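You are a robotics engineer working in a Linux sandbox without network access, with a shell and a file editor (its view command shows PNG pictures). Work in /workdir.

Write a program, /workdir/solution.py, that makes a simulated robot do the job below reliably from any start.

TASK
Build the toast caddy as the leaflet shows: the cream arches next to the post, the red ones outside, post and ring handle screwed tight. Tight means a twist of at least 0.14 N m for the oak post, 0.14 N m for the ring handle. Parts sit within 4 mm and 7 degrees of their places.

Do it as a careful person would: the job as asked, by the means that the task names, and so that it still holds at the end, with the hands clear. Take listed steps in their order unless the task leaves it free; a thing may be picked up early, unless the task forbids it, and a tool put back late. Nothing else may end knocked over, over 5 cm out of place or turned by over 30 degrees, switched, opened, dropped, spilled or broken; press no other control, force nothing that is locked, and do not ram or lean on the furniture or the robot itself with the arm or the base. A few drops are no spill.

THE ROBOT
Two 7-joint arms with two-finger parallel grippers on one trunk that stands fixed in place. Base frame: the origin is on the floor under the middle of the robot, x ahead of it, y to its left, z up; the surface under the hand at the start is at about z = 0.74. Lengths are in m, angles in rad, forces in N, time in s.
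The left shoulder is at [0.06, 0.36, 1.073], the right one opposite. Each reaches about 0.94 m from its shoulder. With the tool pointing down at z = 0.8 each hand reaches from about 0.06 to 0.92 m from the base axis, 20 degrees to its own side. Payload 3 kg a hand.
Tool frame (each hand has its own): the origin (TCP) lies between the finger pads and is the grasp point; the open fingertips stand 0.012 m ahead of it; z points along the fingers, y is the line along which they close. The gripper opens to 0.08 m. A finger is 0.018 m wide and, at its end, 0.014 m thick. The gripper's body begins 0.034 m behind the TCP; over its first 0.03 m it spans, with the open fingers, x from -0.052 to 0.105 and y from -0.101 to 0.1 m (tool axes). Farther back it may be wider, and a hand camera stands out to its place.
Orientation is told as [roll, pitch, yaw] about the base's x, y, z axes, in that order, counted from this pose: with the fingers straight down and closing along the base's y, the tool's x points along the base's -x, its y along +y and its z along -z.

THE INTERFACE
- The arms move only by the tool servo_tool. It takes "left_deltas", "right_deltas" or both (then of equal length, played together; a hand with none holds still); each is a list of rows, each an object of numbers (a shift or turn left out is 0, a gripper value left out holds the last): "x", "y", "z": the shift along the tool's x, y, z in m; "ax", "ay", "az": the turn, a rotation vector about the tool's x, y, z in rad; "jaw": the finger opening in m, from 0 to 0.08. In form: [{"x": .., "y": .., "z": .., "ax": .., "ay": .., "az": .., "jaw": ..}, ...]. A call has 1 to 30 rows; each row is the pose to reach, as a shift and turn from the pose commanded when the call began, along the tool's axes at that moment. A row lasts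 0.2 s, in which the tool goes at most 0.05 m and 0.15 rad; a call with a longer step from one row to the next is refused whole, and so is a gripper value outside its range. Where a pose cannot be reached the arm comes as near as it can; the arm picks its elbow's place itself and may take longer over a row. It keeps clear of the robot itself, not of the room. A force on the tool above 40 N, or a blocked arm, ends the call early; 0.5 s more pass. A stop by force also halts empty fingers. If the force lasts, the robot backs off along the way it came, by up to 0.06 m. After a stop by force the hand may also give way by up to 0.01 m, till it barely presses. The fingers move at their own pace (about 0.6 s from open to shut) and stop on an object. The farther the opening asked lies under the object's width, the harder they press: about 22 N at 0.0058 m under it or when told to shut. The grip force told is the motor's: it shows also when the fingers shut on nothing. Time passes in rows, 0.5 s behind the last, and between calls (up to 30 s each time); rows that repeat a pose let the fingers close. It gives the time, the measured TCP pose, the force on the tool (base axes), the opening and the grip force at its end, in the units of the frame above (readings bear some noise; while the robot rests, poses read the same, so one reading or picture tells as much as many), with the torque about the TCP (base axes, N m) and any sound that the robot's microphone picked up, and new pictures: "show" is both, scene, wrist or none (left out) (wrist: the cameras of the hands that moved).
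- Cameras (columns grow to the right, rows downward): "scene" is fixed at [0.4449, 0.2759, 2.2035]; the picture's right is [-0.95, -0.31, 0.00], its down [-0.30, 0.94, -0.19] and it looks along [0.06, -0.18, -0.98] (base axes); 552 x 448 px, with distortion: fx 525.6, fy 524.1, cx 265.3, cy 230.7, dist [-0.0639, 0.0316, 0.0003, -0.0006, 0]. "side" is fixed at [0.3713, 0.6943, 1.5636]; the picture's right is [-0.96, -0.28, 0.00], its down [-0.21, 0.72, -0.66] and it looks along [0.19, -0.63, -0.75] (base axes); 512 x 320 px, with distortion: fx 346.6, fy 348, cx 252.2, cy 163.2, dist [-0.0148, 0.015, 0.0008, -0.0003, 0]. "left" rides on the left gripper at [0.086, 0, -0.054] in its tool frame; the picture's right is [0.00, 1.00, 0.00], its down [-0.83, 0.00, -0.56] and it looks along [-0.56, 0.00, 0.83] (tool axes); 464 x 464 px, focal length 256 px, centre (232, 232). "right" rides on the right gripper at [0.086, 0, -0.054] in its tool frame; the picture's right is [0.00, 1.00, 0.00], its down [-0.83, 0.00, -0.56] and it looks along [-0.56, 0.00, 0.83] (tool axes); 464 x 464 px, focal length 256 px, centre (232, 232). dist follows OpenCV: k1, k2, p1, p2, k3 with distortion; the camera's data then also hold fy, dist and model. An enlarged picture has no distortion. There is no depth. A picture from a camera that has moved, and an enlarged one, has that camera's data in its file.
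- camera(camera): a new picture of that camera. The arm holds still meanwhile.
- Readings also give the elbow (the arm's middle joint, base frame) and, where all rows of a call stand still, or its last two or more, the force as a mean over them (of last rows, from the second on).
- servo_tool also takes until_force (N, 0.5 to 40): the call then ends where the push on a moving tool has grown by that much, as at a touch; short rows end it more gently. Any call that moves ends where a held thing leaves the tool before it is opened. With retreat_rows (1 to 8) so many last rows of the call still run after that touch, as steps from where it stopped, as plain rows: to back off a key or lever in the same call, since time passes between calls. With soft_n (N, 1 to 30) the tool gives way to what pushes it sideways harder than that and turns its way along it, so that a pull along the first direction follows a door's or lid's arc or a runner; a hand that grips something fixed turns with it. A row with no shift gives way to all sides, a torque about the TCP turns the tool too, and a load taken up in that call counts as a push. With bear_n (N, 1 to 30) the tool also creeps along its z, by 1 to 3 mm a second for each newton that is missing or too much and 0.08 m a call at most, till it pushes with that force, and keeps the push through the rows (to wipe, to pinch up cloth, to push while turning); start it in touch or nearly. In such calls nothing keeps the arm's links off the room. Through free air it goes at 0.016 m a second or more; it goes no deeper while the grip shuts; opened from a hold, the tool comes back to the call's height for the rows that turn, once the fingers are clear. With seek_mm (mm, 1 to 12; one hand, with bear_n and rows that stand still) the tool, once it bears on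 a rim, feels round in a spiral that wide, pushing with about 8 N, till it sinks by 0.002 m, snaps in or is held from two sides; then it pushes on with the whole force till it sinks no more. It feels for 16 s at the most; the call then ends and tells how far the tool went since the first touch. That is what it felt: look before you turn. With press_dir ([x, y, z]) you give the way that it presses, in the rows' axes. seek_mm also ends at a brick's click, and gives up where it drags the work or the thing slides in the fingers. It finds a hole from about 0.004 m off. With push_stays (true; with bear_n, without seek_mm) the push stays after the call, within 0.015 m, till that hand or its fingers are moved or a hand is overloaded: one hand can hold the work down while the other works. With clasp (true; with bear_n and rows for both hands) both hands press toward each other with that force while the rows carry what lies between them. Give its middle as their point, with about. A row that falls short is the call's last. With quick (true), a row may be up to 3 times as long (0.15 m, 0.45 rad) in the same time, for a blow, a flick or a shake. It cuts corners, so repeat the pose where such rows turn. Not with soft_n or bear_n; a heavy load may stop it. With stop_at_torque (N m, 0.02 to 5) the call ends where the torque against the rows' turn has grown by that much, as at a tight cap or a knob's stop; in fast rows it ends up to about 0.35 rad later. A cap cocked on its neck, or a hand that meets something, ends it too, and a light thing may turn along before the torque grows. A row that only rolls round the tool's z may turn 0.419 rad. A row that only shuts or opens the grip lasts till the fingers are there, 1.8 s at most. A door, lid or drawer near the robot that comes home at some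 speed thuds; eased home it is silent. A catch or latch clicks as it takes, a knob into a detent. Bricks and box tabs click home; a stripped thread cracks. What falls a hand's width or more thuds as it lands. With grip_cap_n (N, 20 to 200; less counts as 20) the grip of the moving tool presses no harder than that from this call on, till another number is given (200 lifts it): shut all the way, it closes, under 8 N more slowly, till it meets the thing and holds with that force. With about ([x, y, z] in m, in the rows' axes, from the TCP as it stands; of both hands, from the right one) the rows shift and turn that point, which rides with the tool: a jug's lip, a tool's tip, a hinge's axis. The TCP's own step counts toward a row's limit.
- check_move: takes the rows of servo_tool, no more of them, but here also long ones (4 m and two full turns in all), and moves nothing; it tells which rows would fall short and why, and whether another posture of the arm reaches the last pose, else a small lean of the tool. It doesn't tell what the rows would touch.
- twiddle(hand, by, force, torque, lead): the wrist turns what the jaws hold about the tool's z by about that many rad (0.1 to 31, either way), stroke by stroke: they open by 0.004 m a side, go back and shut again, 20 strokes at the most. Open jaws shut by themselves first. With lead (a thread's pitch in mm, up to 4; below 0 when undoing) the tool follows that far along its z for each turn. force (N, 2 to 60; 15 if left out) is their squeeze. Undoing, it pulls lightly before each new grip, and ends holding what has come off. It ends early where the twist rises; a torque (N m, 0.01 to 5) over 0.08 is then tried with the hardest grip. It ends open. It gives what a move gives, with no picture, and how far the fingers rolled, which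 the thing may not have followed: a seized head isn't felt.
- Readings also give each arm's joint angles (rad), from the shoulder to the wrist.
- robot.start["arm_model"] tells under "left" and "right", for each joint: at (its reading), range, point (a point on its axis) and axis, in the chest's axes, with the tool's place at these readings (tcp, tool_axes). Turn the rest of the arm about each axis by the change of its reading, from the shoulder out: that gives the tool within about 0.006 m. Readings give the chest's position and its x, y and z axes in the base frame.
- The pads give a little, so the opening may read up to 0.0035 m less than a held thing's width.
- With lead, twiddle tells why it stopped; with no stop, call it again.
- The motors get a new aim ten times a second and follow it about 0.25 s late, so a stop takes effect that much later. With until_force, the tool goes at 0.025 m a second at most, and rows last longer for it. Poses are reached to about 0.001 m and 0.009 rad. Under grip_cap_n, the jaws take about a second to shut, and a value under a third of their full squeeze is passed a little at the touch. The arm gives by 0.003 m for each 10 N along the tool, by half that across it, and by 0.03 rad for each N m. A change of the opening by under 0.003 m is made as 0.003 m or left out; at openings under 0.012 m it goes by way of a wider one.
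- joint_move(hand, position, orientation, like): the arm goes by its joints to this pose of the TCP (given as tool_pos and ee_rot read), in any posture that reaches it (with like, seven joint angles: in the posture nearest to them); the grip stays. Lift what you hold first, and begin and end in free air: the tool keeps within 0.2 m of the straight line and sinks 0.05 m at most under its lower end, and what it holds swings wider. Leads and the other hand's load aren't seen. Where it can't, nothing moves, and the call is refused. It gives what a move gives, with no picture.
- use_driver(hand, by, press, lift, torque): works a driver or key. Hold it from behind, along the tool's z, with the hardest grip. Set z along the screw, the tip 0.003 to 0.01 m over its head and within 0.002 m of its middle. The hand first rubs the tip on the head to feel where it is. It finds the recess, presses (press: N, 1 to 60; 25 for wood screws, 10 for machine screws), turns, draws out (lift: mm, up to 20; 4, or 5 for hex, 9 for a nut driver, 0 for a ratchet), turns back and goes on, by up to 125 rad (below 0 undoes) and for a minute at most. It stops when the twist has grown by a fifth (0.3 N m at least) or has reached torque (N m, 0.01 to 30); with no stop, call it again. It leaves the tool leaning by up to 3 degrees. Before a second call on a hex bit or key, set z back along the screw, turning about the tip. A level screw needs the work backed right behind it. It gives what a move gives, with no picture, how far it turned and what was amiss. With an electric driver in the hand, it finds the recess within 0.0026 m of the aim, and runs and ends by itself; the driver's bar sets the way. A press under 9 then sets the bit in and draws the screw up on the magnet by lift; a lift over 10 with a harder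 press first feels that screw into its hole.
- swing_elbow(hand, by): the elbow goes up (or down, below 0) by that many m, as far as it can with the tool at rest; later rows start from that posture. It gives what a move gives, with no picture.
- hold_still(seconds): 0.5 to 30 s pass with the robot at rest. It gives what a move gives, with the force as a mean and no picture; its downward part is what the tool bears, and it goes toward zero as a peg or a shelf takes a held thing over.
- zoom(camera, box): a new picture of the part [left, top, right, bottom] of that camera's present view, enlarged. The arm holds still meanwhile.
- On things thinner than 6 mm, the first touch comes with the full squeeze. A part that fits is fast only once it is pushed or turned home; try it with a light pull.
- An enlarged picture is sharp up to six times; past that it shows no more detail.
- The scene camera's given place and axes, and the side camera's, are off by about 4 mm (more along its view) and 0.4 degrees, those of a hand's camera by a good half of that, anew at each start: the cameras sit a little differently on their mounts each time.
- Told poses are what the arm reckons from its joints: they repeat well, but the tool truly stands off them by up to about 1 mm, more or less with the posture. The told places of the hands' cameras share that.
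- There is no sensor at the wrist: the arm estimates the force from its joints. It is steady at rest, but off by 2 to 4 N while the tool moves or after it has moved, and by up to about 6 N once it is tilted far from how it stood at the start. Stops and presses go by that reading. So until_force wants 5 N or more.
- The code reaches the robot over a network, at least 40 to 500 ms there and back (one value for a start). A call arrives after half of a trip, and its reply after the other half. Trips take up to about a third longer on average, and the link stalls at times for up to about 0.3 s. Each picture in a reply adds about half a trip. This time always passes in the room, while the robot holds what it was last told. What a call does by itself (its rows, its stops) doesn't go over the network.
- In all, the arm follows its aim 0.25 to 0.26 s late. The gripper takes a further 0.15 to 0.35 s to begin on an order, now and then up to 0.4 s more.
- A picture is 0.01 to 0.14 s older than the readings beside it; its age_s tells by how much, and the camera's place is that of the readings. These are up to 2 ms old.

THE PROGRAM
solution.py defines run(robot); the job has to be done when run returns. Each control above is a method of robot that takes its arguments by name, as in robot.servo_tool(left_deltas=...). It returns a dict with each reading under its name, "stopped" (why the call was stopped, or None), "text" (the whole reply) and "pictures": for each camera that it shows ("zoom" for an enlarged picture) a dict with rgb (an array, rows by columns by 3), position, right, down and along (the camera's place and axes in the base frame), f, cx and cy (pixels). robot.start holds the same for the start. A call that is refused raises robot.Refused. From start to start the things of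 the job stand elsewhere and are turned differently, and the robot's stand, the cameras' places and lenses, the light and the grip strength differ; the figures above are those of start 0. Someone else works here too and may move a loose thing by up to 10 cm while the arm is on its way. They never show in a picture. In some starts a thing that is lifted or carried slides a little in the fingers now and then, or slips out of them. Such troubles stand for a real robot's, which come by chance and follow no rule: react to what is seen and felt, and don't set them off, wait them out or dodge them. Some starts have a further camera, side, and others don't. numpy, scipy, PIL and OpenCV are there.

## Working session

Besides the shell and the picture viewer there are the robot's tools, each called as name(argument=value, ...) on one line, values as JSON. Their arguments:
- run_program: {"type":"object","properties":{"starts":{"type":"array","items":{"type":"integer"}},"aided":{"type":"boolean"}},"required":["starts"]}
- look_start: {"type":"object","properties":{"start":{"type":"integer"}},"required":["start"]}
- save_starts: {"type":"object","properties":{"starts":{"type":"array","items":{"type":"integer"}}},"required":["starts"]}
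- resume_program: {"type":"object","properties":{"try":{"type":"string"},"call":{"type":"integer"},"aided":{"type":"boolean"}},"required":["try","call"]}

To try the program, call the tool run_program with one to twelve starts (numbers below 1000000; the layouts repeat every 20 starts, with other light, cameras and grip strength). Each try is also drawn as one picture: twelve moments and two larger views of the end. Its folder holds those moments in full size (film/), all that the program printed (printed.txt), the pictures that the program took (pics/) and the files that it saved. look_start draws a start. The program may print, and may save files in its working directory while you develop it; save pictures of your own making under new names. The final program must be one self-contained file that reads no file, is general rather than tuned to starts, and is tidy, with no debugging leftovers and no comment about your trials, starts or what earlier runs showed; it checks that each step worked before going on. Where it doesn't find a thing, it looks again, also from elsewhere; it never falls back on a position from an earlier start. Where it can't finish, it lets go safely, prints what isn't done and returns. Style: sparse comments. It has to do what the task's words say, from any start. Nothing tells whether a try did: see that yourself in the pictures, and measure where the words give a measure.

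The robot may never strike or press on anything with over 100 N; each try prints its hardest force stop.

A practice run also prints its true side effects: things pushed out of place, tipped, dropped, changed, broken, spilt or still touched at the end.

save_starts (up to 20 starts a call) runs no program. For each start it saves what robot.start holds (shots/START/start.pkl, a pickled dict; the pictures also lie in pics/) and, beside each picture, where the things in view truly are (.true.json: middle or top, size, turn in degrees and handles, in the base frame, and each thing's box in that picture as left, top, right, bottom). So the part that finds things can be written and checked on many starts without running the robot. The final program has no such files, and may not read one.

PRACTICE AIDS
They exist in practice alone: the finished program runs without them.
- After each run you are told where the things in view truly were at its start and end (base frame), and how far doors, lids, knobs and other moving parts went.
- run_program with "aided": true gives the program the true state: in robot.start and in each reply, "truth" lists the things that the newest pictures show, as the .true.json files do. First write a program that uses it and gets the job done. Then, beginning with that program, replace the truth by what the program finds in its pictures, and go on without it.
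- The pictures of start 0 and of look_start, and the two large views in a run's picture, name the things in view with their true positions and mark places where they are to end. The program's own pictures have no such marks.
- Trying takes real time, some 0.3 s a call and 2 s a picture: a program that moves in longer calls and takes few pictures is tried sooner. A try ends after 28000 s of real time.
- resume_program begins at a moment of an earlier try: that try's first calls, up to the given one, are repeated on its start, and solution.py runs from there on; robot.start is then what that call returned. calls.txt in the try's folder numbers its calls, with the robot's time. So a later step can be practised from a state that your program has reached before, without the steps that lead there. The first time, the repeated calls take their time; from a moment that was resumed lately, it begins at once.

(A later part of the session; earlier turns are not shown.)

run_program(starts=[22,30,31,33,34,36,38,39])

```text
start 22: the program ran to its end; ended at 901 s after 597 calls; force stops 6, the hardest at 58 N; side effects: none; picture: runs/014_start22/film.png
truly, at the start (base frame, m): toast caddy base middle [0.644, 0.06, 0.755], turned -103.0 degrees; tall arch middle [0.525, 0.386, 0.795], turned -85.0 degrees; tall arch middle [0.532, 0.316, 0.795], turned -85.0 degrees; low arch middle [0.522, 0.421, 0.785], turned -85.0 degrees; low arch middle [0.528, 0.351, 0.785], turned -85.0 degrees; tall arch middle [0.52, -0.237, 0.795], turned -90.0 degrees; tall arch middle [0.52, -0.272, 0.795], turned -90.0 degrees; low arch middle [0.52, -0.202, 0.785], turned -90.0 degrees; low arch middle [0.52, -0.307, 0.785], turned -90.0 degrees; crumb tray middle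 [0.659, 0.357, 0.755], turned -85.0 degrees; butter pot middle [0.756, 0.353, 0.768], turned 19.0 degrees; crumb tray middle [0.658, -0.214, 0.755], turned -151.0 degrees; jam pot middle [0.71, -0.32, 0.768], turned -90.0 degrees; oak post middle [0.627, 0.474, 0.81], turned -85.0 degrees; ring handle middle [0.61, -0.358, 0.757], turned -111.0 degrees; teal drying board middle [0.595, -0.275, 0.753], turned -90.0 degrees
truly, at the end (base frame, m): toast caddy base middle [0.64, 0.053, 0.755], turned -103.0 degrees; tall arch middle [0.649, 0.089, 0.8], turned -103.0 degrees; tall arch middle [0.653, 0.111, 0.8], turned -103.0 degrees; low arch middle [0.659, 0.133, 0.789], turned 77.0 degrees; low arch middle [0.664, 0.154, 0.789], turned -103.0 degrees; tall arch middle [0.626, -0.007, 0.8], turned -103.0 degrees; tall arch middle [0.631, 0.017, 0.8], turned -103.0 degrees; low arch middle [0.546, -0.054, 0.764], turned -155.0 degrees; low arch middle [0.539, 0.23, 0.742], turned -84.0 degrees; crumb tray middle [0.623, -0.018, 0.759], turned 76.0 degrees; butter pot middle [0.756, 0.353, 0.768], turned 19.0 degrees; crumb tray middle [0.657, 0.125, 0.759], turned -103.0 degrees; jam pot middle [0.71, -0.32, 0.768], turned -90.0 degrees; oak post middle [0.64, 0.053, 0.82], turned 51.0 degrees; ring handle middle [0.61, -0.358, 0.757], turned -111.0 degrees; teal drying board middle [0.599, 0.396, 0.753], turned -85.0 degrees
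the place for the red arch does not show; trying again
the red arch slipped out of the fingers; trying again
the red arch does not go in; trying again
the red arch slipped out of the fingers; trying again
the red arch does not go in; trying again
the red arch does not go in; trying again
the red arch slipped out of the fingers; trying again
the red arch is not where it was; trying again
Not done: the red arch could not be fitted. Not fitted: 3 red arch, 1 jam pot, 1 butter pot, 1 ring handle

start 30: the program ran to its end; ended at 932 s after 500 calls; force stops 0; side effects: none; picture: runs/014_start30/film.png
truly, at the start (base frame, m): toast caddy base middle [0.671, 0.103, 0.755], turned 133.0 degrees; tall arch middle [0.57, 0.422, 0.795], turned -90.0 degrees; tall arch middle [0.57, 0.352, 0.795], turned -90.0 degrees; low arch middle [0.57, 0.457, 0.785], turned -90.0 degrees; low arch middle [0.57, 0.387, 0.785], turned -90.0 degrees; tall arch middle [0.572, -0.181, 0.795], turned -92.0 degrees; tall arch middle [0.57, -0.216, 0.795], turned -92.0 degrees; low arch middle [0.573, -0.146, 0.785], turned -92.0 degrees; low arch middle [0.569, -0.25, 0.785], turned -92.0 degrees; crumb tray middle [0.771, 0.399, 0.755], turned -169.0 degrees; butter pot middle [0.77, 0.543, 0.765], turned 126.0 degrees; crumb tray middle [0.734, -0.174, 0.755], turned 36.0 degrees; jam pot middle [0.758, -0.271, 0.768], turned -92.0 degrees; oak post middle [0.68, 0.5, 0.81], turned -90.0 degrees; ring handle middle [0.582, -0.307, 0.757], turned -99.0 degrees; teal drying board middle [0.645, 0.425, 0.753], turned -90.0 degrees
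truly, at the end (base frame, m): toast caddy base middle [0.644, 0.131, 0.755], turned 132.0 degrees; tall arch middle [0.683, 0.087, 0.8], turned 132.0 degrees; tall arch middle [0.669, 0.104, 0.8], turned -48.0 degrees; low arch middle [0.714, 0.052, 0.789], turned 132.0 degrees; low arch middle [0.588, 0.194, 0.789], turned 132.0 degrees; tall arch middle [0.619, 0.159, 0.8], turned 132.0 degrees; tall arch middle [0.605, 0.176, 0.8], turned 132.0 degrees; low arch middle [0.7, 0.068, 0.789], turned 132.0 degrees; low arch middle [0.574, 0.211, 0.789], turned 132.0 degrees; crumb tray middle [0.596, 0.186, 0.759], turned -48.0 degrees; butter pot middle [0.542, 0.246, 0.772], turned -28.0 degrees; crumb tray middle [0.692, 0.077, 0.759], turned -49.0 degrees; jam pot middle [0.745, 0.018, 0.772], turned 20.0 degrees; oak post middle [0.644, 0.131, 0.82], turned -177.0 degrees; ring handle middle [0.644, 0.131, 0.903], turned 132.0 degrees; teal drying board middle [0.645, 0.425, 0.753], turned -90.0 degrees
The toast caddy is built.

start 31: the program ran to its end; ended at 742 s after 421 calls; force stops 0; side effects: none; picture: runs/014_start31/film.png
truly, at the start (base frame, m): toast caddy base middle [0.658, -0.054, 0.755], turned 179.0 degrees; tall arch middle [0.579, 0.287, 0.795], turned -90.0 degrees; tall arch middle [0.579, 0.217, 0.795], turned -90.0 degrees; low arch middle [0.578, 0.322, 0.785], turned -90.0 degrees; low arch middle [0.579, 0.252, 0.785], turned -90.0 degrees; tall arch middle [0.575, -0.305, 0.795], turned -100.0 degrees; tall arch middle [0.568, -0.34, 0.795], turned -100.0 degrees; low arch middle [0.581, -0.271, 0.785], turned -100.0 degrees; low arch middle [0.562, -0.374, 0.785], turned -100.0 degrees;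 crumb tray middle [0.732, 0.26, 0.755], turned 158.0 degrees; butter pot middle [0.564, 0.374, 0.768], turned -98.0 degrees; crumb tray middle [0.694, -0.245, 0.753], turned -120.0 degrees; jam pot middle [0.748, -0.386, 0.768], turned -114.0 degrees; oak post middle [0.688, 0.366, 0.81], turned -90.0 degrees; ring handle middle [0.646, -0.477, 0.754], turned 15.0 degrees; teal drying board middle [0.654, 0.291, 0.753], turned -90.0 degrees
truly, at the end (base frame, m): toast caddy base middle [0.599, -0.048, 0.755], turned 177.0 degrees; tall arch middle [0.559, -0.045, 0.8], turned -3.0 degrees; tall arch middle [0.58, 0.217, 0.795], turned -90.0 degrees; low arch middle [0.578, 0.322, 0.785], turned -90.0 degrees; low arch middle [0.579, 0.252, 0.785], turned -90.0 degrees; tall arch middle [0.636, -0.049, 0.8], turned 177.0 degrees; tall arch middle [0.661, -0.051, 0.8], turned 177.0 degrees; low arch middle [0.581, -0.271, 0.785], turned -100.0 degrees; low arch middle [0.562, -0.374, 0.785], turned -100.0 degrees; crumb tray middle [0.672, -0.052, 0.759], turned 177.0 degrees; butter pot middle [0.564, 0.374, 0.768], turned -98.0 degrees; crumb tray middle [0.526, -0.044, 0.759], turned -3.0 degrees; jam pot middle [0.748, -0.386, 0.768], turned -114.0 degrees; oak post middle [0.599, -0.048, 0.82], turned 179.0 degrees; ring handle middle [0.646, -0.477, 0.754], turned 15.0 degrees; teal drying board middle [0.641, -0.356, 0.753], turned -100.0 degrees
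no place from which to see the cream arch; trying again
no place from which to see the cream arch; trying again
the cream arch is not where it was; trying again
no place from which to see the cream arch; trying again
the cream arch is not where it was; trying again
the cream arch is not where it was; trying again
the cream arch is not where it was; trying again
the cream arch is not where it was; trying again
the cream arch is not where it was; trying again
the cream arch is not where it was; trying again
Not done: the cream arch could not be fitted. Not fitted: 1 cream arch, 4 red arch, 1 jam pot, 1 butter pot, 1 ring handle

start 33: the program ran to its end; ended at 985 s after 587 calls; force stops 0; side effects: none; picture: runs/014_start33/film.png
truly, at the start (base frame, m): toast caddy base middle [0.566, 0.003, 0.755], turned -77.0 degrees; tall arch middle [0.42, 0.322, 0.795], turned -90.0 degrees; tall arch middle [0.42, 0.252, 0.795], turned -90.0 degrees; low arch middle [0.42, 0.357, 0.785], turned -90.0 degrees; low arch middle [0.42, 0.287, 0.785], turned -90.0 degrees; tall arch middle [0.42, -0.287, 0.795], turned -90.0 degrees; tall arch middle [0.42, -0.322, 0.795], turned -90.0 degrees; low arch middle [0.42, -0.252, 0.785], turned -90.0 degrees; low arch middle [0.42, -0.357, 0.785], turned -90.0 degrees; crumb tray middle [0.55, 0.322, 0.755], turned -74.0 degrees; butter pot middle [0.627, 0.445, 0.765], turned -55.0 degrees; crumb tray middle [0.577, -0.269, 0.755], turned -52.0 degrees; jam pot middle [0.556, -0.366, 0.768], turned -93.0 degrees; oak post middle [0.53, 0.4, 0.81], turned -90.0 degrees; ring handle middle [0.46, -0.461, 0.751], turned 27.0 degrees; teal drying board middle [0.495, -0.325, 0.753], turned -90.0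 degrees
truly, at the end (base frame, m): toast caddy base middle [0.566, 0.005, 0.755], turned -78.0 degrees; tall arch middle [0.558, 0.042, 0.8], turned -78.0 degrees; tall arch middle [0.553, 0.063, 0.8], turned -78.0 degrees; low arch middle [0.548, 0.087, 0.789], turned -78.0 degrees; low arch middle [0.543, 0.109, 0.789], turned -78.0 degrees; tall arch middle [0.575, -0.034, 0.8], turned -78.0 degrees; tall arch middle [0.579, -0.056, 0.8], turned -78.0 degrees; low arch middle [0.583, -0.077, 0.789], turned -78.0 degrees; low arch middle [0.588, -0.098, 0.789], turned -78.0 degrees; crumb tray middle [0.551, 0.076, 0.759], turned -78.0 degrees; butter pot middle [0.534, 0.154, 0.772], turned 118.0 degrees; crumb tray middle [0.582, -0.066, 0.759], turned -78.0 degrees; jam pot middle [0.598, -0.144, 0.772], turned 178.0 degrees; oak post middle [0.566, 0.005, 0.82], turned -157.0 degrees; ring handle middle [0.566, 0.005, 0.903], turned 107.0 degrees; teal drying board middle [0.495, 0.325, 0.753], turned -90.0 degrees
the crumb tray is not where it was; trying again
the cream arch is not where it was; trying again
the cream arch is not where it was; trying again
the cream arch is not where it was; trying again
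no cream arch in sight that can be picked up; trying again
the place for the jam pot does not show; trying again
The toast caddy is built.

start 34: the program ran to its end; ended at 270 s after 149 calls; force stops 0; side effects: none; picture: runs/014_start34/film.png
truly, at the start (base frame, m): toast caddy base middle [0.546, -0.095, 0.755], turned -102.0 degrees; tall arch middle [0.42, 0.233, 0.795], turned -87.0 degrees; tall arch middle [0.423, 0.163, 0.795], turned -87.0 degrees; low arch middle [0.418, 0.268, 0.785], turned -87.0 degrees; low arch middle [0.422, 0.198, 0.785], turned -87.0 degrees; tall arch middle [0.42, -0.387, 0.795], turned -90.0 degrees; tall arch middle [0.42, -0.422, 0.795], turned -90.0 degrees; low arch middle [0.42, -0.352, 0.785], turned -90.0 degrees; low arch middle [0.42, -0.457, 0.785], turned -90.0 degrees; crumb tray middle [0.62, 0.204, 0.755], turned 148.0 degrees; butter pot middle [0.594, 0.307, 0.768], turned 34.0 degrees; crumb tray middle [0.594, -0.354, 0.755], turned 161.0 degrees; jam pot middle [0.601, -0.445, 0.768], turned 83.0 degrees; oak post middle [0.526, 0.316, 0.81], turned -87.0 degrees; ring handle middle [0.483, -0.592, 0.749], turned 148.0 degrees; teal drying board middle [0.495, -0.425, 0.753], turned -90.0 degrees
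truly, at the end (base frame, m): toast caddy base middle [0.546, -0.095, 0.755], turned -102.0 degrees; tall arch middle [0.42, 0.233, 0.795], turned -87.0 degrees; tall arch middle [0.423, 0.163, 0.795], turned -87.0 degrees; low arch middle [0.418, 0.268, 0.785], turned -87.0 degrees; low arch middle [0.422, 0.198, 0.785], turned -87.0 degrees; tall arch middle [0.42, -0.387, 0.795], turned -90.0 degrees; tall arch middle [0.42, -0.422, 0.795], turned -90.0 degrees; low arch middle [0.42, -0.352, 0.785], turned -90.0 degrees; low arch middle [0.42, -0.457, 0.785], turned -90.0 degrees; crumb tray middle [0.62, 0.204, 0.755], turned 148.0 degrees; butter pot middle [0.594, 0.307, 0.768], turned 34.0 degrees; crumb tray middle [0.594, -0.354, 0.755], turned 161.0 degrees; jam pot middle [0.601, -0.445, 0.768], turned 83.0 degrees; oak post middle [0.549, 0.237, 0.761], turned -166.0 degrees; ring handle middle [0.483, -0.592, 0.749], turned 148.0 degrees; teal drying board middle [0.495, -0.425, 0.753], turned -90.0 degrees
the oak post is not where it was; trying again
the oak post slipped out of the fingers; trying again
no oak post in sight that can be picked up; trying again
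no oak post in sight that can be picked up; trying again
no oak post in sight that can be picked up; trying again
no oak post in sight that can be picked up; trying again
no oak post in sight that can be picked up; trying again
no oak post in sight that can be picked up; trying again
Not done: the oak post could not be fitted. Not fitted: 4 cream arch, 4 red arch, 1 jam pot, 1 butter pot, 2 crumb tray, 1 ring handle, 1 oak post

start 36: the program ran to its end; ended at 716 s after 400 calls; force stops 0; side effects: none; picture: runs/014_start36/film.png
truly, at the start (base frame, m): toast caddy base middle [0.547, -0.103, 0.755], turned -113.0 degrees; tall arch middle [0.473, 0.241, 0.795], turned -94.0 degrees; tall arch middle [0.468, 0.171, 0.795], turned -94.0 degrees; low arch middle [0.476, 0.275, 0.785], turned -94.0 degrees; low arch middle [0.47, 0.206, 0.785], turned -94.0 degrees; tall arch middle [0.47, -0.387, 0.795], turned -90.0 degrees; tall arch middle [0.47, -0.422, 0.795], turned -90.0 degrees; low arch middle [0.47, -0.352, 0.785], turned -90.0 degrees; low arch middle [0.47, -0.457, 0.785], turned -90.0 degrees; crumb tray middle [0.61, 0.218, 0.755], turned -116.0 degrees; butter pot middle [0.689, 0.18, 0.768], turned 62.0 degrees; crumb tray middle [0.6, -0.38, 0.755], turned -90.0 degrees; jam pot middle [0.66, -0.47, 0.768], turned -90.0 degrees; oak post middle [0.589, 0.31, 0.81], turned -94.0 degrees; ring handle middle [0.529, -0.561, 0.749], turned -94.0 degrees; teal drying board middle [0.548, 0.238, 0.753], turned -94.0 degrees
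truly, at the end (base frame, m): toast caddy base middle [0.547, -0.103, 0.755], turned -114.0 degrees; tall arch middle [0.524, -0.158, 0.8], turned 66.0 degrees; tall arch middle [0.532, -0.14, 0.8], turned 66.0 degrees; low arch middle [0.476, 0.275, 0.785], turned -94.0 degrees; low arch middle [0.47, 0.206, 0.785], turned -94.0 degrees; tall arch middle [0.563, -0.069, 0.8], turned 66.0 degrees; tall arch middle [0.573, -0.046, 0.8], turned -114.0 degrees; low arch middle [0.47, -0.352, 0.785], turned -90.0 degrees; low arch middle [0.47, -0.457, 0.785], turned -90.0 degrees; crumb tray middle [0.518, -0.17, 0.759], turned -114.0 degrees; butter pot middle [0.689, 0.18, 0.768], turned 62.0 degrees; crumb tray middle [0.577, -0.036, 0.759], turned 66.0 degrees; jam pot middle [0.66, -0.47, 0.768], turned -90.0 degrees; oak post middle [0.547, -0.103, 0.82], turned 17.0 degrees; ring handle middle [0.529, -0.561, 0.749], turned -94.0 degrees; teal drying board middle [0.545, -0.425, 0.753], turned -90.0 degrees
the crumb tray is not where it was; trying again
the cream arch does not sit in its place; trying again
no cream arch in sight that can be picked up; trying again
no cream arch in sight that can be picked up; trying again
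no cream arch in sight that can be picked up; trying again
no cream arch in sight that can be picked up; trying again
no cream arch in sight that can be picked up; trying again
no cream arch in sight that can be picked up; trying again
no cream arch in sight that can be picked up; trying again
Not done: the cream arch could not be fitted. Not fitted: 1 cream arch, 4 red arch, 1 jam pot, 1 butter pot, 1 ring handle

start 38: the program ran to its end; ended at 1090 s after 525 calls; force stops 0; side effects: none; picture: runs/014_start38/film.png
truly, at the start (base frame, m): toast caddy base middle [0.597, -0.013, 0.755], turned 166.0 degrees; tall arch middle [0.52, 0.272, 0.795], turned -90.0 degrees; tall arch middle [0.52, 0.202, 0.795], turned -90.0 degrees; low arch middle [0.52, 0.307, 0.785], turned -90.0 degrees; low arch middle [0.52, 0.237, 0.785], turned -90.0 degrees; tall arch middle [0.505, -0.296, 0.795], turned -81.0 degrees; tall arch middle [0.51, -0.331, 0.795], turned -81.0 degrees; low arch middle [0.499, -0.262, 0.785], turned -81.0 degrees; low arch middle [0.516, -0.366, 0.785], turned -81.0 degrees; crumb tray middle [0.724, 0.193, 0.755], turned -170.0 degrees; butter pot middle [0.735, 0.341, 0.768], turned -14.0 degrees; crumb tray middle [0.611, -0.261, 0.755], turned -50.0 degrees; jam pot middle [0.689, -0.352, 0.768], turned 113.0 degrees; oak post middle [0.63, 0.35, 0.81], turned -90.0 degrees; ring handle middle [0.525, -0.509, 0.749], turned 107.0 degrees; teal drying board middle [0.585, -0.322, 0.753], turned -81.0 degrees
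truly, at the end (base frame, m): toast caddy base middle [0.597, -0.013, 0.755], turned 166.0 degrees; tall arch middle [0.52, 0.272, 0.795], turned -90.0 degrees; tall arch middle [0.52, 0.202, 0.795], turned -90.0 degrees; low arch middle [0.52, 0.307, 0.785], turned -90.0 degrees; low arch middle [0.52, 0.237, 0.785], turned -90.0 degrees; tall arch middle [0.657, -0.028, 0.8], turned 166.0 degrees; tall arch middle [0.633, -0.023, 0.8], turned 166.0 degrees; low arch middle [0.498, -0.257, 0.785], turned -81.0 degrees; low arch middle [0.515, -0.362, 0.785], turned -81.0 degrees; crumb tray middle [0.668, -0.031, 0.759], turned -14.0 degrees; butter pot middle [0.735, 0.341, 0.768], turned -14.0 degrees; crumb tray middle [0.526, 0.005, 0.759], turned -14.0 degrees; jam pot middle [0.688, -0.35, 0.768], turned 113.0 degrees; oak post middle [0.597, -0.013, 0.82], turned -153.0 degrees; ring handle middle [0.525, -0.509, 0.749], turned 107.0 degrees; teal drying board middle [0.584, -0.319, 0.753], turned -81.0 degrees
no place from which to see the cream arch; trying again
no place from which to see the cream arch; trying again
the fingers met something on the way to the cream arch; trying again
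no cream arch in sight that can be picked up; trying again
the fingers did not close on the cream arch; trying again
the fingers did not close on the cream arch; trying again
the cream arch is not where it was; trying again
no cream arch in sight that can be picked up; trying again
no cream arch in sight that can be picked up; trying again
the cream arch does not show in the fingers; trying again
no cream arch in sight that can be picked up; trying again
no cream arch in sight that can be picked up; trying again
no cream arch in sight that can be picked up; trying again
no cream arch in sight that can be picked up; trying again
no cream arch in sight that can be picked up; trying again
the cream arch is not where it was; trying again
the cream arch is not where it was; trying again
no cream arch in sight that can be picked up; trying again
Not done: the cream arch could not be fitted. Not fitted: 2 cream arch, 4 red arch, 1 jam pot, 1 butter pot, 1 ring handle

start 39: the program ran to its end; ended at 1188 s after 774 calls; force stops 15, the hardest at 56 N; side effects: none; picture: runs/014_start39/film.png
truly, at the start (base frame, m): toast caddy base middle [0.598, -0.044, 0.755], turned -113.0 degrees; tall arch middle [0.518, 0.286, 0.795], turned -91.0 degrees; tall arch middle [0.517, 0.216, 0.795], turned -91.0 degrees; low arch middle [0.518, 0.321, 0.785], turned -91.0 degrees; low arch middle [0.517, 0.251, 0.785], turned -91.0 degrees; tall arch middle [0.52, -0.337, 0.795], turned -90.0 degrees; tall arch middle [0.52, -0.372, 0.795], turned -90.0 degrees; low arch middle [0.52, -0.302, 0.785], turned -90.0 degrees; low arch middle [0.52, -0.407, 0.785], turned -90.0 degrees; crumb tray middle [0.633, 0.282, 0.755], turned -109.0 degrees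; butter pot middle [0.759, 0.256, 0.766], turned 162.0 degrees; crumb tray middle [0.709, -0.315, 0.755], turned -59.0 degrees; jam pot middle [0.71, -0.42, 0.768], turned -90.0 degrees; oak post middle [0.629, 0.362, 0.81], turned -91.0 degrees; ring handle middle [0.539, -0.487, 0.754], turned 36.0 degrees; teal drying board middle [0.593, 0.288, 0.753], turned -91.0 degrees
truly, at the end (base frame, m): toast caddy base middle [0.576, -0.074, 0.755], turned -116.0 degrees; tall arch middle [0.548, -0.132, 0.8], turned 64.0 degrees; tall arch middle [0.603, -0.021, 0.8], turned 64.0 degrees; low arch middle [0.622, 0.02, 0.789], turned -116.0 degrees; low arch middle [0.643, 0.068, 0.766], turned 30.0 degrees; tall arch middle [0.593, -0.041, 0.8], turned -116.0 degrees; tall arch middle [0.56, -0.108, 0.8], turned -116.0 degrees; low arch middle [0.614, -0.001, 0.789], turned 64.0 degrees; low arch middle [0.52, -0.405, 0.785], turned -90.0 degrees; crumb tray middle [0.545, -0.139, 0.759], turned -116.0 degrees; butter pot middle [0.758, 0.256, 0.766], turned 162.0 degrees; crumb tray middle [0.609, -0.008, 0.759], turned -116.0 degrees; jam pot middle [0.71, -0.42, 0.768], turned -90.0 degrees; oak post middle [0.576, -0.074, 0.82], turned -19.0 degrees; ring handle middle [0.539, -0.487, 0.754], turned 36.0 degrees; teal drying board middle [0.595, -0.375, 0.753], turned -90.0 degrees
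the oak post slipped out of the fingers; trying again
the fingers met something on the way to the oak post; trying again
the oak post is not where it was; trying again
no oak post in sight that can be picked up; trying again
the oak post is not where it was; trying again
the crumb tray slipped out of the fingers; trying again
the red arch does not sit in its place; trying again
the red arch does not go in; trying again
the red arch slipped out of the fingers; trying again
the red arch does not go in; trying again
the red arch does not go in; trying again
the fingers met something on the way to the red arch; trying again
the red arch is not where it was; trying again
the red arch is not where it was; trying again
Not done: the red arch could not be fitted. Not fitted: 3 red arch, 1 jam pot, 1 butter pot, 1 ring handle
```

```bash
cd /workdir; ls dev; wc -l dev/p*.py
```

```text
B013.pkl
ba.py
basic.py
build.sh
cal005.pkl
calib.py
col.py
collect.py
data.py
dbg.py
e1.py
e2.py
e3.py
e4.py
e5.py
e6.py
exp.py
geo1.py
geo2.py
m.png
m2.png
mont.py
off.py
p1.py
p2.py
p3.py
p4.py
scenes0.png
scenes1.png
sk.py
sub.py
t_base.py
t_chk.py
t_close.py
t_find.py
t_geo.py
t_geo2.py
t_leaf.py
t_plan.py
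t_pot.py
t_shape.py
t_stock.py
t_why.py
truth.py
  226 dev/p1.py
  537 dev/p2.py
  116 dev/p3.py
  612 dev/p4.py
 1491 total
```

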